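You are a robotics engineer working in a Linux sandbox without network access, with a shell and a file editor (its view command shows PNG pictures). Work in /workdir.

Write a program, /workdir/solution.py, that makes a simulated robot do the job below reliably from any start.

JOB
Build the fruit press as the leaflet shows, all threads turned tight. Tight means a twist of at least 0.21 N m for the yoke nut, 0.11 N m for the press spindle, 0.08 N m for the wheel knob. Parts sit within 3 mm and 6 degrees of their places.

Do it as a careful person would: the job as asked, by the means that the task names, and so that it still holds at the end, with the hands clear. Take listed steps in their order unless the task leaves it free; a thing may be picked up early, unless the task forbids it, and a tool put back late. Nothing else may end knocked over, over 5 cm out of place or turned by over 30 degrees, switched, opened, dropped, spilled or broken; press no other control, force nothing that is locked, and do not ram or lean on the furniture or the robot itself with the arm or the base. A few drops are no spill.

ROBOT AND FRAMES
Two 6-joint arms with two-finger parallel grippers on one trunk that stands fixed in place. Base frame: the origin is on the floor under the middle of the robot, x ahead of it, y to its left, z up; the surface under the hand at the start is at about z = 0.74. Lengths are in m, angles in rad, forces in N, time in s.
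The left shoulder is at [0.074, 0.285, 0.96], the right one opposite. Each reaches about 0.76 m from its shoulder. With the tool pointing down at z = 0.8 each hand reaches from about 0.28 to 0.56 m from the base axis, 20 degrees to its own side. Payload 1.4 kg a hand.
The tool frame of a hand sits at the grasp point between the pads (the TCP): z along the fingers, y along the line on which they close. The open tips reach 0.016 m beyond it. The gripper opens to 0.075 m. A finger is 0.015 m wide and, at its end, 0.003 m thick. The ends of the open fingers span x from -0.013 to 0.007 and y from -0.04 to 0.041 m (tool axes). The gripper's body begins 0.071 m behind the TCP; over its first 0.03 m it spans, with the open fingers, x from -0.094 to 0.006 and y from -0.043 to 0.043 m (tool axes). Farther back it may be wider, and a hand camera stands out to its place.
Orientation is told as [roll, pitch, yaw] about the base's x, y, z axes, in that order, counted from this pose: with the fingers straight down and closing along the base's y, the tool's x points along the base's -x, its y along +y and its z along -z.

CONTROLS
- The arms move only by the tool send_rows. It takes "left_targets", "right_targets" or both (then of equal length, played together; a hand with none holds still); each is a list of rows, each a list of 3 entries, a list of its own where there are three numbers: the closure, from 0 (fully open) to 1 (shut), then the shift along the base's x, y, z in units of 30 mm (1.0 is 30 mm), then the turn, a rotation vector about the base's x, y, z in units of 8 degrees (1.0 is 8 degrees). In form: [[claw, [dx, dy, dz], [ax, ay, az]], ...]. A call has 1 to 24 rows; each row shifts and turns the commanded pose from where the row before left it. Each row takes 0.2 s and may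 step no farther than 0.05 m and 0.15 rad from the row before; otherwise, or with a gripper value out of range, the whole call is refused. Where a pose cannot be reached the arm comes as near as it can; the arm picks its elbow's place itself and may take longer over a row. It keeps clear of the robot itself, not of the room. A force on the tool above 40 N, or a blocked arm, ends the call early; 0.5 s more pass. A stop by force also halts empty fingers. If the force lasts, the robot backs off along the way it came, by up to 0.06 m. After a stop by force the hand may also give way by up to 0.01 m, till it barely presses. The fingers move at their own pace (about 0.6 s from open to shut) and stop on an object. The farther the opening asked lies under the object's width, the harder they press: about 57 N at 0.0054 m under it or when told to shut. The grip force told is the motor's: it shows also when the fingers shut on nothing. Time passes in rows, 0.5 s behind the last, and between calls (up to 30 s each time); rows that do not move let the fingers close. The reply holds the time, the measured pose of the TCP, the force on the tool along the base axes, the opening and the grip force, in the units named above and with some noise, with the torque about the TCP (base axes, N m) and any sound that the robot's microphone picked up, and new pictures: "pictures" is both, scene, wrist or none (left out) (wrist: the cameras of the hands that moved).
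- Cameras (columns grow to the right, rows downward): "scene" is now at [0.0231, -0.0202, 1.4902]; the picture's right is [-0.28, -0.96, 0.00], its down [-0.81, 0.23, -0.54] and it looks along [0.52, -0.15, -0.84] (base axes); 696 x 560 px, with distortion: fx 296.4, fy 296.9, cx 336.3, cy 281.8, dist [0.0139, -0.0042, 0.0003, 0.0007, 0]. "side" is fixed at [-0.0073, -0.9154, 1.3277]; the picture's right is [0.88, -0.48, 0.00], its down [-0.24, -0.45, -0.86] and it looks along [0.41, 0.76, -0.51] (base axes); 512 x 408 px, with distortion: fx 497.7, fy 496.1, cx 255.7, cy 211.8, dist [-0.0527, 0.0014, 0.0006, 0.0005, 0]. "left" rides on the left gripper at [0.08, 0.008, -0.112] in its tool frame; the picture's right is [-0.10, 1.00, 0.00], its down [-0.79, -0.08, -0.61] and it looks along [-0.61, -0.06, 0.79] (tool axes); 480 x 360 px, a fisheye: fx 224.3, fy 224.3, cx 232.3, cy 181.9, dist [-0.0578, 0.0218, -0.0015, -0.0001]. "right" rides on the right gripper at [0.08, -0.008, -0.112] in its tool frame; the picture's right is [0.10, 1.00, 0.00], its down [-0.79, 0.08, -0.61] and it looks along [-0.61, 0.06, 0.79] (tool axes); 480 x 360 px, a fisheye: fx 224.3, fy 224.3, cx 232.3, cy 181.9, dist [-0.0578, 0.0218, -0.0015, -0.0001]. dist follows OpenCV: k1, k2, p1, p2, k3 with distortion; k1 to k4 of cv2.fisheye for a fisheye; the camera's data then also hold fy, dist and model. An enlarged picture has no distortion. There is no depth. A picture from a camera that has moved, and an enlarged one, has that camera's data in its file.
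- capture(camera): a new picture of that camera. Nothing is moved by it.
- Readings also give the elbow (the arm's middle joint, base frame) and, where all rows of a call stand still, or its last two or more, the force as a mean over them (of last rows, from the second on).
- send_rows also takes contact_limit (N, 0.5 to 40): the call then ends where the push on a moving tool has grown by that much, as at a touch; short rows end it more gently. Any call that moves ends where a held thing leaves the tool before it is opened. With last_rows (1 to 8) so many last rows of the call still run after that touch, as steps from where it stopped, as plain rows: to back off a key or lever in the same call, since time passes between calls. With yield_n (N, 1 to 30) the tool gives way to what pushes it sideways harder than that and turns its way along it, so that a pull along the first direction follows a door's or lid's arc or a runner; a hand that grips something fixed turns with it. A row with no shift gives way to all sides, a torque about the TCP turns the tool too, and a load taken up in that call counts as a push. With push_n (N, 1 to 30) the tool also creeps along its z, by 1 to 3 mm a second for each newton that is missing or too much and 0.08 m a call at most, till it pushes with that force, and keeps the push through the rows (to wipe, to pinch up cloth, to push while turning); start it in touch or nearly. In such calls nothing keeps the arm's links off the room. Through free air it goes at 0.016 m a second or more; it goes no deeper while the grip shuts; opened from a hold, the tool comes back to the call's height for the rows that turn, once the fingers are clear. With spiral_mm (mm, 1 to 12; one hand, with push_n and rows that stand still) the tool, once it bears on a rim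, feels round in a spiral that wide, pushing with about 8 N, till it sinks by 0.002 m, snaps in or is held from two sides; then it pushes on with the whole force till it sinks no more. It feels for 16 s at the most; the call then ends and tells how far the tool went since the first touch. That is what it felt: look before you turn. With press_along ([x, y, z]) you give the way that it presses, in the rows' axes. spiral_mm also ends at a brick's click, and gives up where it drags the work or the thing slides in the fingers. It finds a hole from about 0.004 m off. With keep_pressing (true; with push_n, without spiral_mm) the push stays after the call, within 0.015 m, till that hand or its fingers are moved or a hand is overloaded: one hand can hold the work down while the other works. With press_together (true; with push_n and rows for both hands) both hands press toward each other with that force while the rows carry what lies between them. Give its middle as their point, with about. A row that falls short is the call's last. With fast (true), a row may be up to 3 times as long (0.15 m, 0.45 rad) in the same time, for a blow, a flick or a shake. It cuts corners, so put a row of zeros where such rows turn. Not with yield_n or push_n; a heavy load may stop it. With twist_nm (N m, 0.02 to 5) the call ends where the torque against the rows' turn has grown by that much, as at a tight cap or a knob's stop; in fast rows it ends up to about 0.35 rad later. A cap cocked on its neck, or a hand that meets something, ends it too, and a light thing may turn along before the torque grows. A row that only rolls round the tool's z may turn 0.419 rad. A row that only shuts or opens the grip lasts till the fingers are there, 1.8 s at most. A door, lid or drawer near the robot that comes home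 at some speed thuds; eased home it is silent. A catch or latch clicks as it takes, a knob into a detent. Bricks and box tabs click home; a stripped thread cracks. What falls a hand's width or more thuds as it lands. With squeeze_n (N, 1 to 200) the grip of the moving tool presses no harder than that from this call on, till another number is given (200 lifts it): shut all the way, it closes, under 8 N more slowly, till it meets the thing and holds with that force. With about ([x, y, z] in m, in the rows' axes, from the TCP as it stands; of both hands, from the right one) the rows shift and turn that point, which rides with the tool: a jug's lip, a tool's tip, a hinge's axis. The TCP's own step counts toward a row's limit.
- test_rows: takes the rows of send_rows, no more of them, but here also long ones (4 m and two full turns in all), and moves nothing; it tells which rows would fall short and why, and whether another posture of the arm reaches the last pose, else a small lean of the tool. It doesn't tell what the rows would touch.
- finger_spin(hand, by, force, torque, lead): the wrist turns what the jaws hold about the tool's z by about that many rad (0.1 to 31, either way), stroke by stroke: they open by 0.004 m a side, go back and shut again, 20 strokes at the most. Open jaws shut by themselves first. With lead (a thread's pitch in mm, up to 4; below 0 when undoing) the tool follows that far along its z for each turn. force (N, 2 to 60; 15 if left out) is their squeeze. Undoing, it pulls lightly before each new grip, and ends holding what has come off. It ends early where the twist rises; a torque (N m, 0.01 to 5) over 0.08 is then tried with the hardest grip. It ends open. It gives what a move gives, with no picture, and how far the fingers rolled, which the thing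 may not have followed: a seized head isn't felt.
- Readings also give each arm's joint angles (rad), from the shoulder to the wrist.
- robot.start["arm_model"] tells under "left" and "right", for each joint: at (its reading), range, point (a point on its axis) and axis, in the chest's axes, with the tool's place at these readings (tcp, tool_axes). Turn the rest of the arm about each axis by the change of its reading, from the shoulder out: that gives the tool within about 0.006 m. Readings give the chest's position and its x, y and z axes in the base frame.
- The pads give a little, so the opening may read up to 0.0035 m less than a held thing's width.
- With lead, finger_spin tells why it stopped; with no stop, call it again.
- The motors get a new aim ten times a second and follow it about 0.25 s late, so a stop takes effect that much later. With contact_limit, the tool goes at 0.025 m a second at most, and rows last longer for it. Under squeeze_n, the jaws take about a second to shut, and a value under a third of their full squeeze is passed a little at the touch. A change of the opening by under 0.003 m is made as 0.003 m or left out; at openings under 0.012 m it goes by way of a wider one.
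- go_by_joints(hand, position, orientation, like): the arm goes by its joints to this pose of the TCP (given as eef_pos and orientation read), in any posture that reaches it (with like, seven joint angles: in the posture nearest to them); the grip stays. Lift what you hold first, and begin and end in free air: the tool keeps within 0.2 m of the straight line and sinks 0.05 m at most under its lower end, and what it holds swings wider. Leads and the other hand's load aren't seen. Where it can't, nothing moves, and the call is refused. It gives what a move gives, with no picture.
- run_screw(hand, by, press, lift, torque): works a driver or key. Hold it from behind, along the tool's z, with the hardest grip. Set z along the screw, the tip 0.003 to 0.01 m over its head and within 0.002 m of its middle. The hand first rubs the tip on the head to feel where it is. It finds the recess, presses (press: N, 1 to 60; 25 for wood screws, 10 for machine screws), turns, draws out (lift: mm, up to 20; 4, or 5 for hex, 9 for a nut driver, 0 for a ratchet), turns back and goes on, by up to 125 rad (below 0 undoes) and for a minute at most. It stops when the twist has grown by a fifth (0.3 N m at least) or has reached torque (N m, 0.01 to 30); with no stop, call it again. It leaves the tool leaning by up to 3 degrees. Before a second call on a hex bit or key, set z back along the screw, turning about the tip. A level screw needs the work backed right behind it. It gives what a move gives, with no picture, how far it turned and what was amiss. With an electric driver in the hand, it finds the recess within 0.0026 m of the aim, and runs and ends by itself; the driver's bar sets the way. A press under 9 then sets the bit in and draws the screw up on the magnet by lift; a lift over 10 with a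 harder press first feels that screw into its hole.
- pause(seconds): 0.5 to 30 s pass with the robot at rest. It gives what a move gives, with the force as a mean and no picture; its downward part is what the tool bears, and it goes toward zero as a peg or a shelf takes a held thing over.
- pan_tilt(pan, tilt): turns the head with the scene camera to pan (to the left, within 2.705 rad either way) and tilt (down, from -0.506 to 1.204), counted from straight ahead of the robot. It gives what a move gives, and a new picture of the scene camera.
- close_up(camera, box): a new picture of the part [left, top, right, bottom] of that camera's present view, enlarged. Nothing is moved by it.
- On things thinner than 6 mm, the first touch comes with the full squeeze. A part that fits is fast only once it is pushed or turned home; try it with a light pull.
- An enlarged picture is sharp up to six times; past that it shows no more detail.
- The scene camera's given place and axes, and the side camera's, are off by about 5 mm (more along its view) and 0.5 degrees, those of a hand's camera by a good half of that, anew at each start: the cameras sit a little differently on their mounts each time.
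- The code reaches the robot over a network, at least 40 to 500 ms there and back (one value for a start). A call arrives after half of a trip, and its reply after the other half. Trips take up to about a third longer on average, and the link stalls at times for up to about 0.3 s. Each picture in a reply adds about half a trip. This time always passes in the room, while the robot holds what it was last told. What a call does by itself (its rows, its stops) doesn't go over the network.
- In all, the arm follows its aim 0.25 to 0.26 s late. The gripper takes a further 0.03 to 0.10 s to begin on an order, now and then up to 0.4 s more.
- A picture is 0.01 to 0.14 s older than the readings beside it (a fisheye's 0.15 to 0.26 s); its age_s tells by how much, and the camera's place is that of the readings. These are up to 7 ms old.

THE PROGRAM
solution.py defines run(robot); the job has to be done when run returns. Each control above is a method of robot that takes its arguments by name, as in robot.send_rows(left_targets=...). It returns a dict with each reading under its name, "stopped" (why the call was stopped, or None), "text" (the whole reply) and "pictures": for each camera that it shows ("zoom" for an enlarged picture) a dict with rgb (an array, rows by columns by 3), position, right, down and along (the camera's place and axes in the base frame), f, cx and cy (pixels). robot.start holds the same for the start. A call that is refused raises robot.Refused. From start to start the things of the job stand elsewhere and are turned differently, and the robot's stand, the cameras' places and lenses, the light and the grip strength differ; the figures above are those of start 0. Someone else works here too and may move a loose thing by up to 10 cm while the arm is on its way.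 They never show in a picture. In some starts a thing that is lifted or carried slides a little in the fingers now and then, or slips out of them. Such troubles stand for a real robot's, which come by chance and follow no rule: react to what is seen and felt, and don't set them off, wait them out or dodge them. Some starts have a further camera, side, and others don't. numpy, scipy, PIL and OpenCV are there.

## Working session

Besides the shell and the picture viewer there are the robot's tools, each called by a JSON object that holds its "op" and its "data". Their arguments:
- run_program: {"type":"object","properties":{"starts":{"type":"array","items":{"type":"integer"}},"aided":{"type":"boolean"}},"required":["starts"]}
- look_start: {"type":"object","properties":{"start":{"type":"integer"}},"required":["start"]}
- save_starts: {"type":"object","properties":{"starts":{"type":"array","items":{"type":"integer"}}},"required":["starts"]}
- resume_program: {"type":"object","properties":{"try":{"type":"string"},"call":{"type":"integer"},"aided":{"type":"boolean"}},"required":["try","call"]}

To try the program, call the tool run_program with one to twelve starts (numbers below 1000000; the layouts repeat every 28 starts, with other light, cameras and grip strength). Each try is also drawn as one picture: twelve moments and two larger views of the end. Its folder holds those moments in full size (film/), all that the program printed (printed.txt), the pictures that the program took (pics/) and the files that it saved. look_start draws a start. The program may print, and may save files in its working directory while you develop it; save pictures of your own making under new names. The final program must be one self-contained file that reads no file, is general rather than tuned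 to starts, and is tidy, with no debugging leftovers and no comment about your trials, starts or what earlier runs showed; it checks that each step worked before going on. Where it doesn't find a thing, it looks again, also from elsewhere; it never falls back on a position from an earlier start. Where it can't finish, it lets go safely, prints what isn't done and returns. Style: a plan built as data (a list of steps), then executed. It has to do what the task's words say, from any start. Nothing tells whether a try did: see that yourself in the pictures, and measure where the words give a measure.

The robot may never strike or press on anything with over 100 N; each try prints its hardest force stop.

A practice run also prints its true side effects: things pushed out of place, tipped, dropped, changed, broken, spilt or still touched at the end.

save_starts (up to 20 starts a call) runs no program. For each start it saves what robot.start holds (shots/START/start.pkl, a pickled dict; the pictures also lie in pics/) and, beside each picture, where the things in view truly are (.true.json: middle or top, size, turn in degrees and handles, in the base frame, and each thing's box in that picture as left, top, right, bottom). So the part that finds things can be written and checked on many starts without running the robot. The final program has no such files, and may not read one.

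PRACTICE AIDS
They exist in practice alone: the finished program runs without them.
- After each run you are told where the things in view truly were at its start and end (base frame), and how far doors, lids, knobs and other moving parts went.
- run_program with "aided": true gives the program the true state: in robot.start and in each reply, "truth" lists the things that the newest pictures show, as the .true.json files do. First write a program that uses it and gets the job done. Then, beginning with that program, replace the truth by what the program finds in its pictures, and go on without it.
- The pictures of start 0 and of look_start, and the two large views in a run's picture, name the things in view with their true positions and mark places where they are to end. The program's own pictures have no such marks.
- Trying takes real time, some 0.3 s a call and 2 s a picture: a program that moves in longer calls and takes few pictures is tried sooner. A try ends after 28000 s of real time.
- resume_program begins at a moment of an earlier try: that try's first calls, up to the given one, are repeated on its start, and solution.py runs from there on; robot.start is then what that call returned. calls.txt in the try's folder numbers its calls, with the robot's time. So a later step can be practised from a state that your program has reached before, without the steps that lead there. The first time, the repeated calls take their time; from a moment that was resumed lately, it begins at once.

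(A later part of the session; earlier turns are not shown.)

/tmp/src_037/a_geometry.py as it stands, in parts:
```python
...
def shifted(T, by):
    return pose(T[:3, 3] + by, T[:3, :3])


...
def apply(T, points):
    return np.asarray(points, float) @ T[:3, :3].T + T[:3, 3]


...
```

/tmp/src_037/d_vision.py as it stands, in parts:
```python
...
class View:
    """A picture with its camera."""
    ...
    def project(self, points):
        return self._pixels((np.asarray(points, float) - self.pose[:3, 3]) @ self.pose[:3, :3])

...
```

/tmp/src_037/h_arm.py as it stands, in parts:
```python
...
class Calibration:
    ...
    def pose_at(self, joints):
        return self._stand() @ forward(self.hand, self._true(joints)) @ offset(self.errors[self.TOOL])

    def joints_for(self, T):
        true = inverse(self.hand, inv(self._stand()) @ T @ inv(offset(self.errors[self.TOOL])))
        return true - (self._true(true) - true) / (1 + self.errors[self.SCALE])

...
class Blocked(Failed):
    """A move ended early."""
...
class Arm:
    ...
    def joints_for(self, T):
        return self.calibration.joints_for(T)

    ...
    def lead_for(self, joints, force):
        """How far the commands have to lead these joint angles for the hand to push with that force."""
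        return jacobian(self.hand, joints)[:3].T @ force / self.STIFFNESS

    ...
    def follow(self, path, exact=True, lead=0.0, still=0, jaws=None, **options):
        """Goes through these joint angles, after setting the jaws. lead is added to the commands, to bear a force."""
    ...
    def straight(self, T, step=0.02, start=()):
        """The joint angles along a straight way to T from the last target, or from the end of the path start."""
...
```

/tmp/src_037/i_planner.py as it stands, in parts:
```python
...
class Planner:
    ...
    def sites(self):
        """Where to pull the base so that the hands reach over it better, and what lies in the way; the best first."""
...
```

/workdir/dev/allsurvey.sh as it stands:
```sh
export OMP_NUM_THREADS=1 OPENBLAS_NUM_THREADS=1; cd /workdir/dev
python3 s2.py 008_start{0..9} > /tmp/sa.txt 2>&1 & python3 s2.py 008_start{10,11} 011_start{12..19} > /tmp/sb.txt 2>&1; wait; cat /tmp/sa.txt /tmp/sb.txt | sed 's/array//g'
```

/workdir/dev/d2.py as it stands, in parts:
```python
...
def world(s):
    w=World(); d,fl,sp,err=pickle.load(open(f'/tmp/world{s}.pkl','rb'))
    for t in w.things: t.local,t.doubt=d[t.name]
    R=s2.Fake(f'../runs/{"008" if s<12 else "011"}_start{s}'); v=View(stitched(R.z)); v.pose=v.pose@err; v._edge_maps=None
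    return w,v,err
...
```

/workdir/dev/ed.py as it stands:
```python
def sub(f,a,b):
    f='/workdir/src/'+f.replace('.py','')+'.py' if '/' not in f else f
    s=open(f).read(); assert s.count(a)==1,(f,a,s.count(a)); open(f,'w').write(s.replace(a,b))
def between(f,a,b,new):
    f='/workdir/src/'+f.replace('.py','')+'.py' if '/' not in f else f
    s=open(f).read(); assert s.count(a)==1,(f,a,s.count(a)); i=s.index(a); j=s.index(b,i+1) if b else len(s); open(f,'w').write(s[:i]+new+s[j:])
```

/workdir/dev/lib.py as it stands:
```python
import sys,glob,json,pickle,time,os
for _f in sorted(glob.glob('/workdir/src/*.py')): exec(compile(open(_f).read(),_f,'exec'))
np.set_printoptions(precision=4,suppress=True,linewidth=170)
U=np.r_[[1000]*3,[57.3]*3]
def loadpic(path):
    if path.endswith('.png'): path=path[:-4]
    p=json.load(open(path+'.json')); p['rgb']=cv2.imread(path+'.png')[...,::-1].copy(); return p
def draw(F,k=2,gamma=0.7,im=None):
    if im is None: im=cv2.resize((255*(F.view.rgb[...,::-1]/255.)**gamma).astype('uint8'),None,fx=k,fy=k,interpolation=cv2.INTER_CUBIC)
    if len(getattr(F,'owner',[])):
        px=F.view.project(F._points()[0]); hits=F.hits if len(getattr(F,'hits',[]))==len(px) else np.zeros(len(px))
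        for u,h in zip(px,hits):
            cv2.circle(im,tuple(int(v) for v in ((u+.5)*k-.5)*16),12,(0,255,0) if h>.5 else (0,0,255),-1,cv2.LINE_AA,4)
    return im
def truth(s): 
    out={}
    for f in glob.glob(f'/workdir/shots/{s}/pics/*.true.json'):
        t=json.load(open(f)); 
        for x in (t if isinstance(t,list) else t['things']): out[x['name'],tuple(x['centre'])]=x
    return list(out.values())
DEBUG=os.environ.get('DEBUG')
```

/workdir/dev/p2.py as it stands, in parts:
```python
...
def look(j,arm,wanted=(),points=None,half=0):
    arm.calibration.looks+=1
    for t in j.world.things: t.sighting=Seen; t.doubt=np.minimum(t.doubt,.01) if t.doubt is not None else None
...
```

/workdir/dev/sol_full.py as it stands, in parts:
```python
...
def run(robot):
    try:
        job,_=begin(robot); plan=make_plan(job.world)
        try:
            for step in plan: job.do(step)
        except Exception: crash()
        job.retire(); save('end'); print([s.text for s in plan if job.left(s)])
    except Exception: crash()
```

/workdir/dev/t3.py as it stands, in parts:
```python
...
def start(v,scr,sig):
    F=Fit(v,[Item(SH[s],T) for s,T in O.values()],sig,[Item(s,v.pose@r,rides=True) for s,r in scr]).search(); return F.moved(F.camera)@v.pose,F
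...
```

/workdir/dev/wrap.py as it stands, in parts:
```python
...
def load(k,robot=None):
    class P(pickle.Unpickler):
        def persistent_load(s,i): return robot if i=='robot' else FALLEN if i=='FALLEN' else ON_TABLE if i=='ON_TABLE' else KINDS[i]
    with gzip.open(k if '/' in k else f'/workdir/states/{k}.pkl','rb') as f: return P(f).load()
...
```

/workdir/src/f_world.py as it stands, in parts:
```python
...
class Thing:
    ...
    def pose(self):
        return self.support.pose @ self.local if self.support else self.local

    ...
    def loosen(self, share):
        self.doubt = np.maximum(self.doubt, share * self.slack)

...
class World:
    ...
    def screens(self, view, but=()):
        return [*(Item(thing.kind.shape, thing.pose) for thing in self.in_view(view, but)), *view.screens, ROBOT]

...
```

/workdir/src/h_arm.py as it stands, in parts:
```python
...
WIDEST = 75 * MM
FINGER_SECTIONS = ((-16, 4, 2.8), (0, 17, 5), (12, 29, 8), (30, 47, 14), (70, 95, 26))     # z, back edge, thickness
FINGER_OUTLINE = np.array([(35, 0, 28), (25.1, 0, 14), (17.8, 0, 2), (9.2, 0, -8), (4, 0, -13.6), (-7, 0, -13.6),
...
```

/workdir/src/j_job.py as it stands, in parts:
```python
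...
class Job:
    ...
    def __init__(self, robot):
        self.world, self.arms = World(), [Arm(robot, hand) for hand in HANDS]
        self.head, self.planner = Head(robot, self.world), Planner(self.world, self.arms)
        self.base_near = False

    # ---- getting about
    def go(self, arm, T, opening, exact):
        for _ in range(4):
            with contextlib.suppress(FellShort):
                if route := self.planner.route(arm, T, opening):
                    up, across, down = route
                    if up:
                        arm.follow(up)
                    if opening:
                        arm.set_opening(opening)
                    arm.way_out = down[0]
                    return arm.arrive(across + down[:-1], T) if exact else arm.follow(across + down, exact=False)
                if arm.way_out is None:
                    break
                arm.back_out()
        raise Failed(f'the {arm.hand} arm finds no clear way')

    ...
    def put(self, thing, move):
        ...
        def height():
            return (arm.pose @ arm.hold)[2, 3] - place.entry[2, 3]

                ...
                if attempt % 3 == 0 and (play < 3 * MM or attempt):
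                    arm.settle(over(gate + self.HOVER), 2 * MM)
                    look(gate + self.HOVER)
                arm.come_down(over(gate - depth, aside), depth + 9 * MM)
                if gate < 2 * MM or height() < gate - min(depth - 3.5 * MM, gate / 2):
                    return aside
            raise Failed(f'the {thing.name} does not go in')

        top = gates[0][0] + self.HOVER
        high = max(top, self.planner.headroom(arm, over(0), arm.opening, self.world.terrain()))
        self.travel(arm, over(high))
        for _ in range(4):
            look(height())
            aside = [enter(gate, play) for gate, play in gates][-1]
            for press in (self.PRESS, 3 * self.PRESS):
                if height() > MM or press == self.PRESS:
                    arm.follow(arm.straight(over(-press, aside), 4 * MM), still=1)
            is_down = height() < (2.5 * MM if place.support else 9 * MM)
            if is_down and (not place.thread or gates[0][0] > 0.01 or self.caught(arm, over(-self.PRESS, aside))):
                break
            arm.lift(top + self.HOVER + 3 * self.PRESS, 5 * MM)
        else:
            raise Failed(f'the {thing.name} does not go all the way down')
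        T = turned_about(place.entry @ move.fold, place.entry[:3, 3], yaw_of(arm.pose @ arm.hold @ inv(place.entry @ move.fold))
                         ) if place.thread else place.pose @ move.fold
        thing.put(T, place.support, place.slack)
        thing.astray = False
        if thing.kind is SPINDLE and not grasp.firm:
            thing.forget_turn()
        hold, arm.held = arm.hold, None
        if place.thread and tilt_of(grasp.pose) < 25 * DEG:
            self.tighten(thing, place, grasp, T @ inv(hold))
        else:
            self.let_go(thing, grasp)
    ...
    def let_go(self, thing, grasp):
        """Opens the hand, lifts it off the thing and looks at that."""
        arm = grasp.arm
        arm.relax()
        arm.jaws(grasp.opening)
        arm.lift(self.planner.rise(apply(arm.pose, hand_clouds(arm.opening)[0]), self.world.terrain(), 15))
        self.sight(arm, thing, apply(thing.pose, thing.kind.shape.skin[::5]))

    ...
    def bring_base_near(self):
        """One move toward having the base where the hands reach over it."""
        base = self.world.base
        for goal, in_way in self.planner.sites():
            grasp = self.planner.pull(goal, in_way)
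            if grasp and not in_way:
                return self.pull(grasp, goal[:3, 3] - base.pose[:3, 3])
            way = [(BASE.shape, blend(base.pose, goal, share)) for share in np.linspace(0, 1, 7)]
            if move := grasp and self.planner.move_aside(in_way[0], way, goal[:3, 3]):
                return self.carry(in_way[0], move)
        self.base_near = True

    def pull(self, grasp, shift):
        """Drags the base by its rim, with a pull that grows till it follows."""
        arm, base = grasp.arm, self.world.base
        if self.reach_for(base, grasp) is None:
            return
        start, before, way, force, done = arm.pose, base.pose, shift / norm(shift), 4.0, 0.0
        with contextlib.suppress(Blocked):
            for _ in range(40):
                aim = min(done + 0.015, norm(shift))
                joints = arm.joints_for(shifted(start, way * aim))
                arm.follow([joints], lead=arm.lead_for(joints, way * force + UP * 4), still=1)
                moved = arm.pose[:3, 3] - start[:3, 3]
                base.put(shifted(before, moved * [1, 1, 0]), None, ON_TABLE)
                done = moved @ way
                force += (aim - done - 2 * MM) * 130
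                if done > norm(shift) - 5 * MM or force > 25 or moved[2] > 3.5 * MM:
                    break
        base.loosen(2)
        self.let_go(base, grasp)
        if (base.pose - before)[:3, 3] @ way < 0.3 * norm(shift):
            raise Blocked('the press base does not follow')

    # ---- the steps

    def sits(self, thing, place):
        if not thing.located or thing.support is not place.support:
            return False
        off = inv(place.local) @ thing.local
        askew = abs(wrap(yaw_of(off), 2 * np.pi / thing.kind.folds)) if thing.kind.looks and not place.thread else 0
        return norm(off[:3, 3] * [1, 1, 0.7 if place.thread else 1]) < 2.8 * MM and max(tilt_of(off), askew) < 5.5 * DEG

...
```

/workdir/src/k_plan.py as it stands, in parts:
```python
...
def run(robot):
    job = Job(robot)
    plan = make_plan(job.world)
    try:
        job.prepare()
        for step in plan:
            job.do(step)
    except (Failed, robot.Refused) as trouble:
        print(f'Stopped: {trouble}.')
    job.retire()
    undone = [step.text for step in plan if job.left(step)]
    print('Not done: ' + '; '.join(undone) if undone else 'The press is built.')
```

```bash
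cd /workdir/dev; export OMP_NUM_THREADS=1 OPENBLAS_NUM_THREADS=1; cat > e_.py <<'E'
from ed import *
sub('h_arm',"FINGER_SECTIONS = ((-16, 4, 2.8), (0, 17, 5), (12, 29, 8), (30, 47, 14), (70, 95, 26))     # z, back edge, thickness",
"FINGER_SECTIONS = ((-16, 4, 2.8), (0, 17, 5), (12, 29, 8), (30, 47, 14), (41, 64, 17), (50, 95, 21),\n                   (70, 95, 26))        # z, back edge, thickness")
sub('j_job','''        top = gates[0][0] + self.HOVER
        high =''','''        def centre():
            for attempt in range(4):
                if attempt % 2 == 0:
                    look(0)
                off = ((arm.pose @ arm.hold) - place.entry)[:3, 3] * [1, 1, 0]
                if norm(off) < 0.8 * MM:
                    return
                arm.follow(arm.straight(shifted(arm.calibration.pose_at(arm.target), -off * min(0.8, 2 * MM / norm(off)))), still=1)

        top = gates[0][0] + self.HOVER
        high =''')
sub('j_job',"        for _ in range(4):\n            look(height())\n","        for attempt in range(4):\n            look(height())\n")
sub('j_job',"is_down = height() < (2.5 * MM if place.support else 9 * MM)","is_down = height() < (9 if not place.support else 7 if attempt and not place.thread else 2.5) * MM")
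sub('j_job','''does not go all the way down')
''','''does not go all the way down')
        if place.support and gates[-1][1] > 1.3 * MM:
            centre()
''')
between('j_job',"        start, before, way, force, done = arm.pose","    # ---- the steps",'''        start, before, way = arm.pose, base.pose, shift / norm(shift)
        force, most, done = 4.0, 22.0, [0.0]
        while done[-1] < norm(shift) - 5 * MM and len(done) < 50 and most > 8:
            aim = min(done[-1] + 0.015, norm(shift))
            joints = arm.joints_for(shifted(start, way * aim))
            try:
                arm.follow([joints], lead=arm.lead_for(joints, way * force + UP * 4), still=1)
            except Blocked:
                most = force - 1.5
            moved = arm.pose[:3, 3] - start[:3, 3]
            base.put(shifted(before, moved * [1, 1, 0]), None, ON_TABLE)
            done.append(moved @ way)
            force = min(most, force + (aim - done[-1] - 2 * MM) * 130)
            if moved[2] > 3.5 * MM or force == most and done[-1] < done[-5:][0] + 3 * MM:
                break
        base.loosen(2)
        self.let_go(base, grasp)
        if (base.pose - before)[:3, 3] @ way < min(0.3 * norm(shift), 0.02):
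            raise Blocked('the press base does not follow')

''')
sub('j_job',"        self.base_near = False\n","        self.base_near, self.base_moves = False, 0\n")
sub('j_job','''        base = self.world.base
        for goal, in_way in self.planner.sites():''','''        base, self.base_moves = self.world.base, self.base_moves + 1
        for goal, in_way in self.planner.sites() if self.base_moves < 16 else ():''')
sub('k_plan',"    except (Failed, robot.Refused) as trouble:","    except Exception as trouble:")
E
python3 e_.py; cat allplan.sh p2.py | cut -c1-220; cat > t_.py <<'E'
from wrap import *
ims=[]
for s in (61,57,58):
    class R: start=pickle.load(open(f'/workdir/shots/{s}/start.pkl','rb'))
    V=View(R.start['pictures']['side']); a=Arm(R,'right'); T=a.pose
    c=V.project(apply(T,np.array([0.04,0,0.03]))); k=6 if s!=61 else 9; h=225//k
    im=cv2.warpAffine((255*(V.rgb[...,::-1]/255.)**.55).astype('uint8'),np.array([[k,0,-k*(c[0]-h)],[0,k,-k*(c[1]-h)]],float),(450,450),flags=cv2.INTER_CUBIC)
    for it in a.screens()[1:2]:
        for so in it.shape.solids:
            p=(V.project(apply(it.pose,so.skin))-c+h)*k
            cv2.polylines(im,[cv2.convexHull(p.astype('int32'))],True,(0,255,0),1)
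    ims.append(im)
cv2.imwrite('../v/a.png',np.hstack(ims))
E
python3 t_.py; grep "STATE pull" ../runs/037_start44/log.txt
```

```text
export OMP_NUM_THREADS=1 OPENBLAS_NUM_THREADS=1; cd /workdir/dev
python3 p2.py {0..9} > /tmp/pa.txt 2>&1 & python3 p2.py {10..19} > /tmp/pb.txt 2>&1; wait; cat /tmp/pa.txt /tmp/pb.txt
# the whole job on a perfect kinematic robot, without pictures

from wrap import *
W=sys.modules["wrap"]; W.log=lambda *a:None; W.save=lambda *a,**k:None
OUT=[]; S=dict(width=None,rows=0,turn=0)
class R0:
    def __init__(s,n): s.start=pickle.load(open(f'/workdir/shots/{n}/start.pkl','rb'))
def send(a,rows,**k):
    S['rows']+=len(rows)+5; a.motors=a.target-a.play*a.sides
    a.opening=max((1-a.closure)*WIDEST,S['width'] if a.closure==1 else 0)
    if 'twist_nm' in k:
        th,pl=S['screw']; S['turn']+=th.pose[2,3]-pl.pose[2,3]<.0004
        if S['turn']>0:
            if S['turn']>1: a.target=S['t']; a.motors=a.target-a.play*a.sides
            else: a.target=(S['t']+a.target)/2; a.motors=a.target-a.play*a.sides
            S['t']=a.target; raise Blocked('twist')
    S['t']=a.target
Arm._send=send
class Seen: fits=True
def look(j,arm,wanted=(),points=None,half=0):
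    arm.calibration.looks+=1
    for t in j.world.things: t.sighting=Seen; t.doubt=np.minimum(t.doubt,.01) if t.doubt is not None else None
Job.look=look
def rf(j,t,g): S['width']=g.width; S['turn']=0
hook(Job,'reach_for',rf); hook(Job,'screw',lambda j,t,p,*a:S.update(screw=(t,p)))
def bc(j,th,mv):
    a=mv.take.arm; OUT.append((th.name.split()[-1][:5]+':' if th.kind is not STAVE else '')+f'{a.hand[0]}{np.degrees(tilt_of(mv.take.pose)):.0f}'+('' if mv.take.firm else 'm')+('' if mv.take.gap>.009 else f'g{mv.take.gap
hook(Job,'carry',bc)
hook(Job,'pull',lambda j,g,s:OUT.append(f'pull{norm(s)*1e3:.0f}{g.arm.hand[0]}'))
hook(Job,'rake',lambda j,t,g,s:OUT.append(f'SLIDE {t.name} {g.arm.hand[0]}{np.degrees(tilt_of(g.pose)):.0f} {fmt(s*1e3,0)}'))
def rec(j,m): raise KeyError(m)
Job.recover=rec; World.find_side=lambda *a:None; Job.caught=lambda *a:True
def make(n):
    w=load(f'/workdir/worlds/{n}.pkl'); job=G['job']=Job(R0(n)); job.world=job.planner.world=job.head.world=w
    for t,xy in {7:{w.cap:(0.385,0.098),w.nuts[1]:(0.363,0.033),w.knob:(0.352,-0.03)},1:{w.cap:(0.21,-0.287)},12:{w.wheel:(0.2,0.55)}}.get(n,{}).items():
        if not t.located: t.put(flat(*xy),None,ON_TABLE)
    for a in job.arms: a.target=a.farthest=job.PARKED[a.hand].copy(); a.motors=a.target.copy(); a.parked=True; a.aim=forward(a.hand,a.motors); a.opening=.07; a.mount_known=True
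    return job
def whole(job):
    for st in make_plan(job.world): job.do(st)
if __name__=='__main__':
  for n in map(int,sys.argv[1:]):
    t0=time.time(); OUT.clear(); S['rows']=0; job=make(n)
    try: whole(job)
    except KeyError as e: e=e.args[0]; OUT.append('FAILED '+str(e)+' @'+'<'.join(f.name for f in traceback.extract_tb(e.__traceback__)[::-1] if f.name!='g')[:40])
    print(n,' '.join(OUT),f"[{S['rows']*.2:.0f}s {time.time()-t0:.0f}cpu]",flush=True)
[51] STATE pull 73236e075b46 call 50 t 101.6
[77] STATE pull 1b04c024f17e call 76 t 145.9
[98] STATE pull 5a20a0cbdbb6 call 97 t 176.4
[121] STATE pull 650b49bef65e call 120 t 209.7
```

View /workdir/v/a.png

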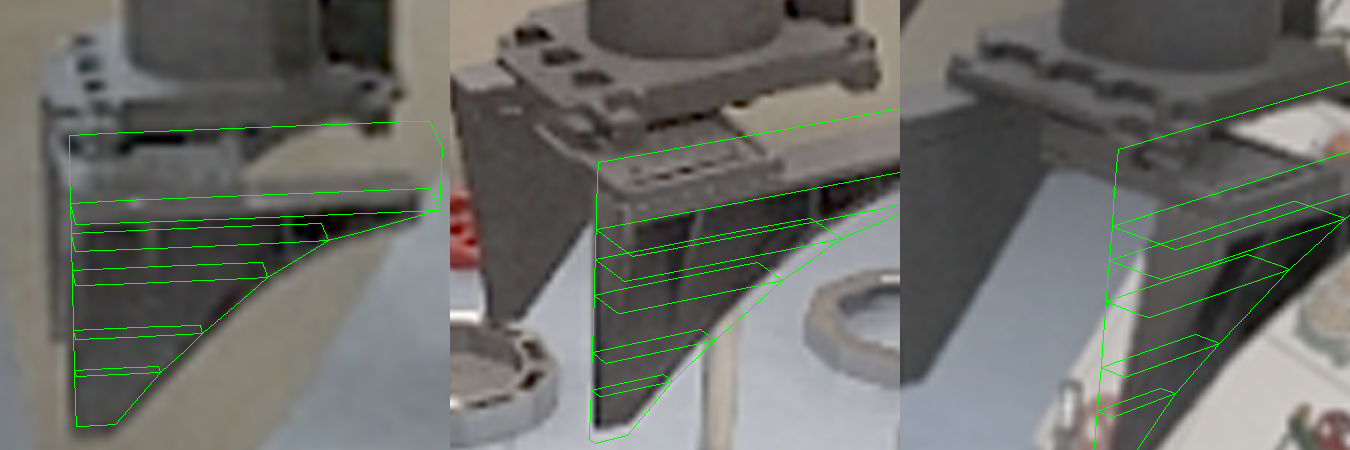

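```bash
cd /workdir/dev; cat >> wrap.py <<'E'
    if not hasattr(job,'base_moves'): job.base_moves=0
E
tail -8 wrap.py | cut -c1-150; sed 's/for step in plan: job.do(step)/for step in plan[:2]: job.do(step)/; s/job.retire(); save(.end.); print.*/save("end")/' sol_full.py > sol_part.py; cp sol_part.py ../solution.py; cat ../solution.py; (sh allsurvey.sh > /tmp/surv.txt 2>&1; sh allplan.sh > /tmp/plan.txt 2>&1) > /dev/null 2>&1 &
```

```text
def replay(d,n):
    job,_,(arm,a,k)=load(f'{d}/looks/{n:04d}.pkl',Replay(d,n)); G['job']=job; G['n']=n; old(job,int(d.split('start')[-1].split('_')[0])); return job,a
def old(job,n):
    for a in job.arms:
        if not hasattr(a,'told_mount'):
            class R: start=pickle.load(open(f'/workdir/shots/{n}/start.pkl','rb'))
            a.told_mount=Arm(R,a.hand).told_mount; a.way_out=None
    if not hasattr(job,'base_moves'): job.base_moves=0
import sys
sys.path.insert(0,'/workdir/dev')
from drop import *
def run(robot):
    try:
        job,_=begin(robot); plan=make_plan(job.world)
        try:
            for step in plan[:2]: job.do(step)
        except Exception: crash()
        save("end")
    except Exception: crash()
```

{"op": "resume_program", "data": {"try": "037_start44", "call": 50}}

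```text
start 44: the program ran to its end; ended at 427 s after 183 calls; force stops 0; side effects: none; picture: runs/039_start44/film.png
truly, at the start (base frame, m): press base middle [0.586, -0.108, 0.826], turned -108.0 degrees; sieve base middle [0.563, 0.124, 0.749], turned -20.0 degrees; beech stave middle [0.376, -0.312, 0.786], turned -25.0 degrees; beech stave middle [0.352, -0.362, 0.786], turned -25.0 degrees; beech stave middle [0.329, -0.412, 0.786], turned -25.0 degrees; beech stave middle [0.306, -0.462, 0.786], turned -25.0 degrees; beech stave middle [0.282, -0.512, 0.786], turned -25.0 degrees; beech stave middle [0.426, -0.336, 0.786], turned -25.0 degrees; beech stave middle [0.403, -0.386, 0.786], turned -25.0 degrees; beech stave middle [0.38, -0.436, 0.786], turned -25.0 degrees; beech stave middle [0.356, -0.485, 0.786], turned -25.0 degrees; beech stave middle [0.333, -0.535, 0.786], turned -25.0 degrees; top hoop middle [0.758, 0.175, 0.747], turned 96.0 degrees; press block middle [0.657, -0.411, 0.782], turned -163.0 degrees; thrust cap middle [0.37, -0.224, 0.748], turned -138.0 degrees; press yoke middle [0.473, -0.372, 0.752], turned -109.0 degrees
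truly, at the end (base frame, m): press base middle [0.419, -0.141, 0.826], turned -110.0 degrees; sieve base middle [0.431, -0.146, 0.771], turned -109.0 degrees; beech stave middle [0.376, -0.312, 0.786], turned -25.0 degrees; beech stave middle [0.352, -0.362, 0.786], turned -25.0 degrees; beech stave middle [0.329, -0.412, 0.786], turned -25.0 degrees; beech stave middle [0.306, -0.462, 0.786], turned -25.0 degrees; beech stave middle [0.282, -0.512, 0.786], turned -25.0 degrees; beech stave middle [0.426, -0.336, 0.786], turned -25.0 degrees; beech stave middle [0.403, -0.386, 0.786], turned -25.0 degrees; beech stave middle [0.38, -0.436, 0.786], turned -25.0 degrees; beech stave middle [0.356, -0.485, 0.786], turned -25.0 degrees; beech stave middle [0.333, -0.535, 0.786], turned -25.0 degrees; top hoop middle [0.758, 0.175, 0.747], turned 96.0 degrees; press block middle [0.657, -0.411, 0.782], turned -163.0 degrees; thrust cap middle [0.404, -0.523, 0.748], turned 176.0 degrees; press yoke middle [0.473, -0.372, 0.752], turned -109.0 degrees
```

```bash
cd /workdir; grep -v "STATE" runs/039_start44/log.txt | cut -c1-118 | awk -F'[][]' '($2>=60 && $2<=125) || $2>=168'; cat /tmp/plan.txt | cut -c1-260
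```

```text
[60]  r rows2 z47 lag (13.9 5.1 2.8) (1.3 -2.9 0.7) F (10 3 -5) M (0.02 0.12 -0.05) w3.3
[61]  r rows2 z46 lag (14.0 5.4 2.3) (1.3 -2.9 0.8) F (11 2 -6) M (0.11 0.11 0.00) w3.3
[62]  r rows2 z46 lag (13.9 5.6 2.1) (1.4 -2.8 0.8) F (9 2 -6) M (0.06 -0.03 -0.02) w3.3
[63]  r rows2 z46 lag (14.2 5.7 2.0) (1.4 -2.7 0.8) F (12 3 -6) M (0.04 0.06 0.01) w3.3
[64]  r rows2 z46 lag (14.2 5.7 2.0) (1.4 -2.8 0.8) F (17 5 -6) M (-0.01 0.06 -0.04) w3.3
[65]  r rows2 z45 lag (13.4 5.8 1.2) (1.4 -2.6 0.8) F (15 4 -4) M (0.10 -0.09 -0.03) w3.3
[66]  r rows2 z45 lag (7.2 4.9 1.4) (0.9 -1.5 0.8) F (14 5 -4) M (0.18 -0.19 0.04) w3.3
[67]  r rows3 z45 lag (6.5 5.9 1.5) (1.1 -1.4 0.7) F (16 5 -4) M (0.13 -0.23 0.13) w3.3
[68] TEXT stopped in row 2 (right hand): the arm was blocked; the commanded pose is now the measured one stopped in ro
[70]  r rows6 z44 lag (2.1 6.3 0.3) (1.2 -0.3 0.7) F (18 6 -2) M (-0.06 -0.07 0.08) w3.3
[71] TEXT stopped in row 3 (right hand): the arm was blocked; the commanded pose is now the measured one stopped in ro
[73] TEXT stopped in row 5 (right hand): the arm was blocked; the commanded pose is now the measured one stopped in ro
[75]  r rows5 z46 lag (5.7 8.0 2.1) (1.9 -1.7 0.8) F (15 6 -2) M (-0.02 -0.16 0.04) w3.3
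[76]  r rows3 z46 lag (11.9 10.0 2.4) (2.6 -3.1 0.8) F (16 6 -3) M (0.02 0.03 -0.04) w3.3
[77]  r rows2 z46 lag (11.3 10.3 2.5) (2.6 -3.0 0.8) F (16 5 -4) M (0.11 0.06 -0.01) w3.3
[78]  r rows2 z46 lag (11.5 10.3 2.5) (2.6 -3.0 0.8) F (14 4 -2) M (0.08 -0.11 0.02) w3.3
[79]  r rows2 z46 lag (11.8 10.3 2.4) (2.6 -3.0 0.8) F (15 3 -2) M (0.15 -0.12 0.01) w3.3
[80]  r rows2 z46 lag (13.0 10.8 2.5) (2.7 -3.2 0.9) F (16 6 -4) M (0.08 0.01 -0.01) w3.3
[81]  r rows2 z46 lag (12.9 10.8 2.5) (2.7 -3.2 0.8) F (16 5 -4) M (0.16 -0.02 0.01) w3.3
[82]  r rows2 z46 lag (12.9 10.7 2.5) (2.7 -3.2 0.8) F (16 3 -3) M (0.15 -0.07 0.04) w3.3
[83]  r rows3 z47 lag (4.0 1.1 0.5) (0.5 -1.4 0.1) F (2 -1 -0) M (0.07 0.10 -0.04) w3.3
[84]  r rows1 z46 lag (-2.2 -0.6 0.2) (-0.1 -0.0 0.0) F (1 1 -1) M (-0.01 -0.01 0.03) w24.3
[85]  r rows5 z66 lag (-4.4 0.1 1.5) (-0.4 0.7 0.2) F (0 -2 -2) M (0.01 0.02 0.01) w24.3
[86]  LOOK r corr (-0.4 0.4 -1.0) (-0.2 0.2 -0.2) base:1202/76/68(5.1 0.1 0.0) sieve:330/61/53 nut:59/75/65 hoop:52/67
[86] PULL (-133.9 -41.0 0.0)
[87]  r rows1 z84 lag (-5.7 -0.3 3.7) (-0.4 0.6 0.3) F (1 -0 -1) M (0.00 -0.06 0.04) w24.3
[88]  r rows4 z77 lag (-6.2 2.9 -2.5) (0.1 1.1 0.4) F (1 1 0) M (-0.02 0.04 -0.01) w24.3
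[89]  LOOK r corr (-0.7 1.5 1.1) (0.3 0.2 0.0) base:788/71/70 sieve:242/49/42 hoop:129/65/54 nut:53/82/77 0.2s
[90]  LOOK r corr (0.2 -0.5 -0.5) (-0.1 -0.1 -0.1) base:1355/74/69(-0.1 -0.5 0.0) sieve:256/60/55 nut:78/77/69 hoop:45
[91]  r rows9 z61 lag (-3.4 -0.3 1.7) (0.0 0.5 0.3) F (-0 0 -0) M (0.04 0.01 0.00) w24.3
[92]  r rows12 z60 lag (0.4 -1.6 1.1) (-0.2 -0.0 -0.3) F (-0 -2 1) M (-0.01 0.07 -0.01) w24.3
[93]  r rows5 z41 lag (-1.3 -0.1 -0.3) (0.2 0.0 0.1) F (-0 0 -0) M (-0.04 0.01 0.02) w24.3
[94]  r rows1 z40 lag (1.0 0.6 -0.8) (0.2 -0.2 0.6) F (-0 -1 1) M (0.01 0.04 0.13) w4.2
[95]  r rows3 z42 lag (12.5 3.8 1.8) (1.2 -2.6 0.4) F (10 3 -5) M (-0.07 0.23 0.04) w4.2
[96]  r rows2 z41 lag (14.3 4.8 1.4) (1.5 -2.8 0.3) F (11 2 -6) M (-0.05 0.30 0.03) w4.2
[97]  r rows2 z41 lag (14.4 5.0 1.1) (1.6 -2.9 0.4) F (11 3 -7) M (-0.06 0.23 0.00) w4.2
[98]  r rows2 z41 lag (14.3 5.2 0.9) (1.6 -2.9 0.4) F (13 4 -6) M (-0.01 0.29 0.01) w4.2
[99]  r rows2 z41 lag (13.8 5.2 0.9) (1.6 -2.8 0.6) F (14 3 -6) M (0.01 0.27 -0.06) w4.2
[100]  r rows2 z40 lag (13.4 5.6 0.2) (1.7 -2.6 0.7) F (13 3 -8) M (0.01 0.20 -0.07) w4.2
[101]  r rows3 z41 lag (7.3 5.5 0.8) (1.2 -1.3 0.4) F (15 4 -6) M (-0.06 0.10 0.09) w3.9
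[102]  r rows2 z41 lag (8.4 5.9 0.9) (1.5 -1.4 0.8) F (17 5 -4) M (-0.05 0.17 0.08) w3.9
[103]  r rows2 z41 lag (4.4 6.0 1.0) (1.4 -0.8 1.1) F (16 5 -4) M (-0.01 0.05 0.12) w3.6
[104]  r rows2 z41 lag (1.9 6.8 0.9) (1.8 -0.6 0.9) F (16 5 -2) M (0.07 0.08 0.13) w3.6
[105] TEXT stopped in row 2 (right hand): the arm was blocked; the commanded pose is now the measured one stopped in r
[107] TEXT stopped in row 5 (right hand): the arm was blocked; the commanded pose is now the measured one stopped in r
[109]  r rows5 z40 lag (6.0 8.8 0.0) (1.8 -0.5 0.9) F (14 8 -1) M (-0.28 0.15 0.03) w3.3
[110]  r rows3 z40 lag (11.8 11.6 0.1) (2.4 -1.8 1.0) F (15 7 -0) M (-0.19 0.19 -0.05) w3.6
[111]  r rows2 z40 lag (12.3 12.0 0.2) (2.4 -1.8 1.0) F (15 7 -1) M (-0.12 0.24 -0.04) w3.6
[112]  r rows2 z40 lag (12.4 12.3 0.1) (2.5 -2.0 1.0) F (16 6 -1) M (-0.04 0.26 -0.05) w3.6
[113]  r rows2 z40 lag (12.3 12.3 0.1) (2.5 -2.0 1.0) F (17 6 -2) M (-0.01 0.29 -0.02) w3.6
[114]  r rows3 z42 lag (7.2 1.9 2.2) (0.4 -1.4 -0.0) F (-0 -2 2) M (0.08 0.32 -0.05) w3.6
[115]  r rows1 z42 lag (3.1 -0.1 2.1) (0.0 -0.5 0.1) F (-0 -0 0) M (0.02 -0.02 0.00) w24.6
[116]  r rows5 z59 lag (-2.4 -2.2 -4.2) (-0.6 1.3 0.1) F (0 -0 -1) M (-0.04 -0.04 0.02) w24.6
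[117]  LOOK r corr (0.1 0.8 -1.2) (-0.0 -0.0 0.0) base:916/77/67(7.9 -0.2 0.0) sieve:353/48/17 wheel:14/34/32 0.4s
[117] PULL (-84.5 -31.0 0.0)
[118]  r rows1 z78 lag (-1.2 -1.5 -3.2) (-0.5 1.1 0.1) F (-1 -0 -1) M (0.00 -0.04 0.00) w24.6
[119]  r rows4 z73 lag (-3.7 -1.8 -6.1) (-0.1 1.5 -0.0) F (1 1 1) M (0.00 0.05 -0.01) w24.6
[120]  LOOK r corr (-0.5 1.5 1.1) (0.2 0.2 0.1) base:749/71/68 sieve:195/47/23 hoop:146/68/60 wheel:83/57/54 0.2s
[121]  LOOK r corr (0.1 -0.3 -0.2) (-0.2 -0.0 -0.0) base:1192/73/65(-0.1 -0.1 0.0) sieve:207/62/40 hoop:14/84/68 0.2s
[122]  r rows9 z57 lag (-2.5 0.4 -2.2) (-0.1 0.6 0.3) F (0 -1 1) M (0.02 0.01 0.01) w24.6
[123]  r rows13 z58 lag (-1.2 0.2 -0.9) (0.1 0.2 -0.2) F (0 -1 1) M (-0.01 0.03 0.01) w24.6
[124]  r rows4 z40 lag (0.2 0.7 -1.3) (0.2 0.2 -0.2) F (0 0 0) M (0.00 0.05 0.02) w24.6
[125]  r rows1 z39 lag (0.0 -0.7 -0.3) (-0.5 0.0 1.5) F (-0 -1 3) M (0.16 -0.03 0.29) w3.9
[168]  r rows2 z39 lag (2.1 7.8 -0.5) (1.8 -0.0 0.7) F (14 6 -4) M (0.07 0.06 0.10) w3.3
[169]  r rows2 z40 lag (0.2 7.9 -0.2) (1.8 0.1 0.8) F (15 6 -6) M (0.05 0.08 0.21) w3.3
[170]  r rows4 z41 lag (7.4 1.9 1.8) (0.3 -1.3 0.1) F (2 -1 -3) M (0.11 0.27 0.00) w3.3
[171]  r rows1 z43 lag (5.4 0.9 3.0) (0.1 -1.0 0.2) F (1 1 -1) M (-0.02 -0.07 0.00) w24.3
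[172]  r rows5 z65 lag (3.4 -0.1 4.1) (-0.2 -0.5 0.2) F (-0 -1 -1) M (0.02 -0.03 0.04) w24.3
[173]  LOOK r corr (-2.0 0.9 -3.1) (0.3 0.7 0.1) base:1056/52/37(1.0 -1.9 0.0) sieve:292/31/20 nut:79/13/8 knob:54/11/
[173] STEP lay the sieve in the dish
[173] CARRY sieve left tilt 0/0 gaps 10/10 cost 3.6 to press base (0 0 22)
[174]  r rows4 z130 lag (2.8 -0.0 3.5) (-0.2 -0.6 0.3) F (-0 -0 -1) M (0.00 0.00 0.00) w24.3
[175]  r rows17 z550 lag (-4.2 -3.0 7.8) (-0.3 -1.4 -0.5) F (1 -1 2) M (-0.02 0.03 0.05) w24.3
[176]  l rows11 z262 lag (1.4 -4.0 1.2) (-0.5 0.3 0.0) F (-0 -1 1) M (0.03 0.00 -0.01) w69.9
[177]  LOOK l corr (-2.1 -4.2 7.2) (-2.5 -1.8 0.7) sieve:279/49/46 base:204/51/49 wheel:151/51/46 rack:133/65/49 0.3s
[178]  l rows9 z208 lag (0.3 -0.9 -3.4) (0.2 0.3 -0.1) F (4 -3 0) M (-0.01 0.02 0.00) w69.9
[179]  LOOK l corr (-1.6 0.4 -9.4) (-0.0 -0.3 0.1) base:325/61/57 sieve:274/53/50 wheel:180/58/49 rack:170/75/51 0.3s
[180]  l rows12 z211 lag (-0.4 2.3 -0.5) (-0.2 0.3 0.5) F (-1 -0 1) M (0.06 0.04 -0.04) w69.9
[181]  LOOK l corr (-0.6 -2.8 2.8) (-0.3 -0.0 0.2) sieve:451/54/53 wheel:270/66/61 base:216/65/57 hoop:146/76/61 0.3s
[182]  l rows15 z51 lag (-1.4 2.0 2.3) (-0.0 0.1 0.0) F (-0 -0 2) M (0.05 0.01 -0.01) w35.1
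[183]  LOOK l corr (0.0 1.2 -3.0) (0.1 0.2 -0.1) sieve:1052/57/55 block:69/75/69 hoop:40/73/54 nut:38/55/46 0.3s
[184]  LOOK l corr (0.2 0.6 -0.7) (-0.1 0.1 0.0) sieve:2107/70/69(0.4 0.3 0.0) knob:20/68/44 nut:13/72/68 0.2s
[185]  l rows12 z43 lag (-0.1 1.0 -0.6) (-0.0 -0.0 -0.1) F (0 0 1) M (0.05 0.01 0.00) w35.1
[186]  l rows4 z21 lag (-0.6 1.1 0.1) (0.1 0.1 0.0) F (3 -0 0) M (0.03 0.04 -0.01) w35.1
[187]  l rows1 z20 lag (0.5 0.1 -1.6) (0.0 0.0 -0.0) F (-4 1 2) M (-0.10 -0.30 -0.05) w14.4
[188]  l rows4 z59 lag (-5.4 0.9 -10.4) (0.0 2.1 0.2) F (0 -1 -4) M (0.03 0.07 0.00) w14.4
[189]  l rows23 z47 lag (-3.6 -3.3 -3.4) (-0.5 0.7 -0.3) F (-0 -1 1) M (-0.03 0.18 -0.09) w14.4
[190]  LOOK l corr (-3.0 2.8 -3.2) (0.5 -0.0 -0.5) base:933/63/55(0.9 0.8 0.0) 5:60/43/43 rack:58/68/65 4:16/81/65 hel
[191]  l rows9 z42 lag (-4.0 6.5 -8.7) (1.7 1.1 0.3) F (3 -3 -3) M (0.22 0.09 0.02) w14.4
[192]  l rows5 z55 lag (1.3 0.9 4.0) (-0.1 -0.1 -0.2) F (-0 -1 -3) M (0.13 0.01 -0.03) w14.4
[193]  LOOK l corr (-2.2 1.6 -0.1) (0.1 0.3 -0.2) base:945/66/57(0.5 -0.4 0.0) 5:69/52/48 rack:68/69/67 4:21/76/62 hel
[194]  l rows5 z46 lag (-0.8 4.3 6.9) (0.5 0.0 -0.0) F (-0 -0 -0) M (0.18 0.09 -0.02) w14.4
[195]  l rows5 z46 lag (-0.9 4.5 7.0) (0.3 -0.2 0.1) F (-0 0 -1) M (0.15 0.07 -0.03) w14.4
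[196]  l rows5 z47 lag (-0.6 3.5 8.4) (0.0 -0.2 0.1) F (2 -3 1) M (0.22 0.11 -0.04) w14.4
[196] NOTE back out left
[197]  l rows2 z46 lag (0.7 1.8 6.2) (-0.2 -0.3 0.0) F (2 -3 -1) M (0.18 0.05 -0.02) w14.4
[198]  l rows7 z49 lag (1.2 3.3 1.1) (0.3 0.1 0.0) F (1 -1 -4) M (0.14 0.02 0.04) w14.4
[199]  l rows24 z31 lag (-5.3 -1.0 -3.9) (0.8 0.8 0.4) F (-1 0 -2) M (0.06 0.15 -0.01) w14.4
[200]  LOOK l corr (-0.2 -1.2 1.4) (-0.3 -0.2 0.2)  held 2007/70/67 d(0.0 0.0 0.0 -0.3 -0.3 -0.0) 0.2s
[201]  l rows9 z19 lag (0.7 1.1 2.1) (-0.1 -0.1 0.1) F (-0 0 1) M (0.17 0.06 -0.03) w14.4
[202]  l rows2 z19 lag (0.7 1.1 2.0) (-0.1 -0.1 0.1) F (-0 1 0) M (0.15 0.02 -0.01) w14.4
[203]  l rows1 z19 lag (-0.6 -0.2 -0.4) (-0.0 0.3 0.0) F (-3 1 2) M (0.16 -0.11 -0.05) w14.4
[204]  l rows1 z17 lag (-1.0 0.2 -2.3) (0.0 0.4 0.0) F (-1 0 3) M (0.03 -0.04 -0.04) w34.5
[205]  l rows7 z52 lag (1.5 -0.3 0.6) (-0.0 0.3 0.1) F (-0 1 -1) M (-0.02 0.03 -0.05) w34.5
[206]  LOOK l corr (-0.0 -1.2 2.5) (-0.2 -0.1 -0.0) sieve:2135/72/72(-0.2 0.3 0.0) 0.3s
[206] NOTE mishap the left arm does not reach that far
[206] CARRY sieve left tilt 30/30 gaps 10/10 cost 4.7 to press base (0 0 22)
[207]  l rows5 z119 lag (-0.5 2.1 -7.3) (0.2 1.1 0.4) F (-2 0 -2) M (0.00 -0.03 -0.01) w34.5
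[208]  l rows24 z50 lag (-0.9 -2.6 -0.3) (0.1 0.1 -0.2) F (1 0 1) M (0.05 0.03 0.00) w34.5
[209]  LOOK l corr (-2.0 1.5 -0.1) (0.0 -0.3 -0.1) sieve:1083/62/52 wheel:316/63/59 hoop:134/61/48 base:67/69/58 0.2s
[210]  LOOK l corr (-0.3 -0.2 -0.4) (-0.1 0.1 -0.0) sieve:2169/70/64(-0.3 -0.1 0.0) wheel:247/70/67 hoop:175/65/42 kno
[211]  l rows12 z45 lag (0.6 1.5 -0.1) (0.0 0.1 0.3) F (1 -0 1) M (0.04 0.02 0.00) w34.5
[212]  l rows5 z20 lag (-1.5 1.5 -2.7) (0.3 0.5 0.1) F (1 -0 -0) M (0.04 0.04 0.00) w34.5
[213]  l rows13 z23 lag (0.9 1.9 0.6) (0.1 -0.4 0.2) F (2 -1 1) M (0.04 0.02 -0.02) w34.5
[214]  l rows1 z22 lag (-0.3 -0.9 -1.0) (-0.4 0.2 0.1) F (-2 0 1) M (0.01 0.02 -0.08) w14.4
[215]  l rows8 z136 lag (-5.9 1.5 -11.7) (-0.0 2.1 0.1) F (0 0 -3) M (-0.13 0.02 0.02) w14.4
[217]  l rows27 z56 lag (-7.3 9.6 -13.7) (2.0 2.1 0.4) F (-2 1 -1) M (0.07 0.11 0.04) w14.4
[218]  LOOK l corr (1.5 1.4 -2.8) (0.4 -0.0 -0.0) base:817/64/60(-0.5 1.1 0.0) yoke:156/68/57 holder:128/74/67 rack:12
[219]  l rows13 z50 lag (-1.6 2.4 -3.5) (0.5 0.8 0.2) F (-0 0 -2) M (0.03 0.12 -0.04) w14.4
[220]  l rows13 z53 lag (-0.1 0.4 -1.0) (0.4 0.3 -0.1) F (1 -0 -2) M (0.06 0.12 0.02) w14.4
[221]  LOOK l corr (-0.6 -0.3 0.2) (0.1 -0.0 -0.0) base:652/65/62(0.1 0.1 0.0) yoke:136/66/51 holder:126/74/67 rack:10
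[222]  l rows13 z44 lag (0.4 -0.8 2.2) (-0.2 0.1 0.1) F (-1 -1 1) M (0.09 -0.13 0.08) w14.4
[223]  l rows2 z44 lag (0.4 -0.8 2.2) (-0.2 0.1 0.1) F (1 -1 1) M (0.18 -0.13 0.10) w14.4
[224]  LOOK l corr (-0.5 -1.0 0.4) (0.1 -0.1 0.1) base:778/65/52(0.0 -0.6 0.0) yoke:145/67/59 holder:119/73/68 block:1
[225]  l rows3 z44 lag (0.8 -1.6 2.4) (-0.4 -0.1 0.2) F (2 -4 -2) M (0.11 0.08 0.03) w14.4
[226]  l rows2 z44 lag (1.6 -2.0 2.5) (-0.5 -0.3 0.3) F (2 -3 -2) M (0.09 0.11 0.04) w14.4
[227]  LOOK l corr (-0.8 -0.7 0.2) (-0.0 0.1 -0.1) base:744/64/54(0.1 -0.2 0.0) yoke:144/66/57 holder:119/74/69 block:
[228]  l rows2 z44 lag (1.9 -2.5 2.5) (-0.4 -0.1 0.2) F (1 -3 -3) M (0.09 0.12 -0.01) w14.4
[229]  l rows2 z44 lag (2.5 -2.7 2.6) (-0.7 -0.3 0.2) F (2 -3 -2) M (0.08 0.10 0.02) w14.4
[230]  l rows1 z44 lag (-0.0 0.5 -0.4) (-0.1 0.3 0.1) F (-0 -0 -2) M (0.09 0.00 -0.02) w14.4
[231]  l rows1 z44 lag (0.2 0.5 -0.3) (-0.2 0.2 0.2) F (2 -2 -0) M (0.03 -0.02 0.02) w34.5
[232]  l rows6 z73 lag (1.2 0.6 0.3) (-0.2 0.2 0.3) F (-2 0 -0) M (-0.02 -0.07 -0.05) w34.5
[233]  LOOK l corr (-0.9 -0.3 0.5) (-0.0 0.1 0.0) sieve:2203/71/67(0.1 -0.3 -0.4) base:1101/68/67(0.0 0.1 0.0) rack:18
[233] PLACED sieve (0.4 -0.1 -0.4 -0.0 -0.1 0.5)
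0 cap:r0> knob:r0> pull120r sieve:r0 r30 r20 r0 r0 r0 r10 r10G6 r10 r10 r10G6 hoop:l50 block:r10 cap:r0 yoke:r0 nut:r0s3.2 nut:l0> nut:r20s2.7 spind:r20s2.3 wheel:l40 knob:r10s2.7 [1276s 50cpu]
1 pull20r sieve:r0 r0G6 r0 r10 r30g6 r0 r10 r10G6 r10 r20 r30 hoop:l50 block:r10 cap:r10 yoke:r0 nut:r0s3.2 nut:r0s3.2 spind:r10s2.6 wheel:l10> wheel:r10 knob:r0s3.2 [1201s 43cpu]
2 pull30r sieve:r0 r0 r0 r0G6 r10 r0 r0m> r10 r30 r10G6 r30 r20 hoop:l30 block:r0 cap:r0 yoke:r0g6 nut:r0s3.2 nut:l0> nut:r0s3.2 spind:r10s2.7 wheel:l10> wheel:r10 knob:r10s2.9 [1263s 55cpu]
3 cap:r0> nut:r0> nut:r30> pull160r sieve:l10 r20 r30 r10G6 r20 r0 r0 r0G6 r0 r10 r10 SLIDE hoop l40 (-99 14 0) hoop:l30 block:r20 cap:r0 yoke:r0g4 nut:r10s2.7 nut:r0s3.2 spind:r10s2.1 wheel:l30 knob:r10s2.7 [1304s 50cpu]
4 nut:r0> nut:r0> knob:r0> pull170r sieve:l10 r20 r30 r10 r10 r0 r10G6 r0 r10 r10 r10G6 hoop:l50 block:r20 cap:r20 yoke:r0 nut:r0s3.2 nut:r10s2.8 spind:r10s2.4 wheel:l20 knob:r10s2.9 [1301s 51cpu]
5 sieve:r0 r0 r10 r0G6 r0 r0 r10 r10G6 r10 r20 r30 hoop:r0 block:r10 cap:r0 yoke:r0 nut:r10s3.1 nut:r0s3.2 spind:r10s2.5 wheel:l20> wheel:r10 knob:r30s2.5 [1184s 42cpu]
6 knob:r0> pull70r sieve:r0 r0 r10 r0 r0G6 r10G6 r0 r10 r10 r20 r30 hoop:l40 block:r10 cap:r20g6 yoke:r0m> yoke:r0 nut:r0s3.2 nut:l30s1.4 spind:r10s2.6 wheel:l0> wheel:r10 knob:r0s1.5 [1352s 50cpu]
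7 knob:r0> pull110r sieve:l0 r30 r20 r10 r10 r10 r0 r0 r10 r10G6 r10G6 hoop:l50 block:r20 cap:r20 yoke:r10 nut:r10> nut:r0s3.2 nut:r20s1.7 spind:r20s2.0 wheel:l40 knob:r20s2.1 [1291s 47cpu]
8 sieve:r0 r0G6 r0 r0 r10 r0G6 r0 r10 r10 r20 r30 hoop:l40 block:r10 cap:r0 yoke:r20g4 nut:r0s3.2 nut:l0> nut:r10s2.8 spind:r10s2.4 wheel:l20> wheel:r10 knob:r10s2.5 [1238s 47cpu]
9 sieve:r0 r0 r10 r0 r10G6 r0 r20g6 r10G6 r10 r30 r20 hoop:r30 block:r10 cap:r0 yoke:r0 nut:r0s3.2 nut:l0> nut:r10s2.8 spind:r10s2.4 wheel:l0> wheel:r10 knob:r10s2.9 [1211s 46cpu]
10 knob:r0> pull90r sieve:l20 r30 r20 r10 r10G6 r0G6 r0 r0 r0 r20 r10 hoop:l30 block:r10 cap:r0 yoke:r0 nut:r0s3.2 nut:r10s2.8 spind:r10s2.2 wheel:l30 knob:r10s2.9 [1224s 48cpu]
11 cap:r0> nut:l20> knob:r0> pull210r sieve:l30 r0 r20 r0G6 r0 r10 r0 r10G6 r10 r20 r30 SLIDE hoop l40 (-94 33 0) hoop:l30 block:r40 cap:r10 yoke:r0 nut:r0s3.2 nut:r20s3.2 spind:r20s2.6 wheel:l40 knob:r10s2.7 [1314s 47cpu]
12 cap:l0> nut:l0> pull170l sieve:l0 r0 r10 r10G6 r10 r10G6 r20 r20 r30 r30 r40 hoop:l0 block:l50 cap:l0 yoke:r30m> yoke:l20 nut:r20s2.8 nut:l0s3.2 spind:r60s2.2 wheel:l20 knob:r20> knob:l10s2.8 [1374s 58cpu]
13 cap:r0> nut:l0> knob:r0> pull170r sieve:l20 r30 r20 r0 r10 r10 r0 r10 r10 r10G6 r10G6 hoop:l50 block:r40 cap:r0 yoke:r10 nut:r20s3.1 SLIDE second nut l64 (-99 11 0) nut:l40s2.2 spind:r20s2.0 wheel:l40 knob:r10s2.1 [1315s 49cpu]
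14 pull50r sieve:r20 r0 r10 r0G6 r0 r0 r10 r10G6 r10 r20 r30 hoop:r30 block:r10 cap:r0 yoke:r0m> yoke:r0 nut:r0s3.2 nut:r10s2.8 spind:r10s2.4 wheel:l0> wheel:r10 knob:r10s2.9 [1232s 45cpu]
15 cap:r0> nut:r0> pull90r sieve:l20 r30 r20 r0 r0 r0 r10 r0 r0G6 r10G6 r10 hoop:l20 block:r0 cap:r0 yoke:r10 nut:r0s3.2 nut:l20s1.7 spind:r10s2.2 wheel:l30 knob:r10s2.9 [1280s 47cpu]
16 cap:r0> nut:r0> pull180r sieve:l20 r20 r30 r0 r0 r10 r0 r10 r10G6 r10 r10G6 SLIDE hoop l40 (-98 18 0) hoop:l30 block:r40 cap:r0 yoke:r0 nut:r10s3.0 nut:r0s3.2 spind:r10s2.4 wheel:l40 knob:r20s2.5 [1249s 50cpu]
17 knob:r0> pull80r sieve:l0 r0 r10 r0 r0 r0G6 r0 r10 r10G6 r20 r30 hoop:l30 block:r20 cap:r0 yoke:r0 nut:r0s3.2 nut:r10s2.7 spind:r10s2.3 wheel:l0> wheel:r10 knob:r10s2.9 [1258s 50cpu]
18 nut:r0> pull70r sieve:r0 r20 r0 r0 r0 r0 r0 r10G6 r10 r10G6 r30 hoop:l30 block:r20 cap:r0 yoke:r0 nut:r10s2.8 nut:r0s3.2 spind:r10s2.4 wheel:l0> wheel:r10 knob:r0s1.6 [1294s 47cpu]
19 pull70r sieve:r0 r0 r0G6 r0 r10 r0 r0 r10 r10G6 r20 r30 hoop:l50 block:r10 cap:r0 yoke:r0 nut:r0s3.2 nut:r0s3.2 spind:r20s2.4 wheel:l0> wheel:r10 knob:r0s3.2 [1203s 46cpu]
```

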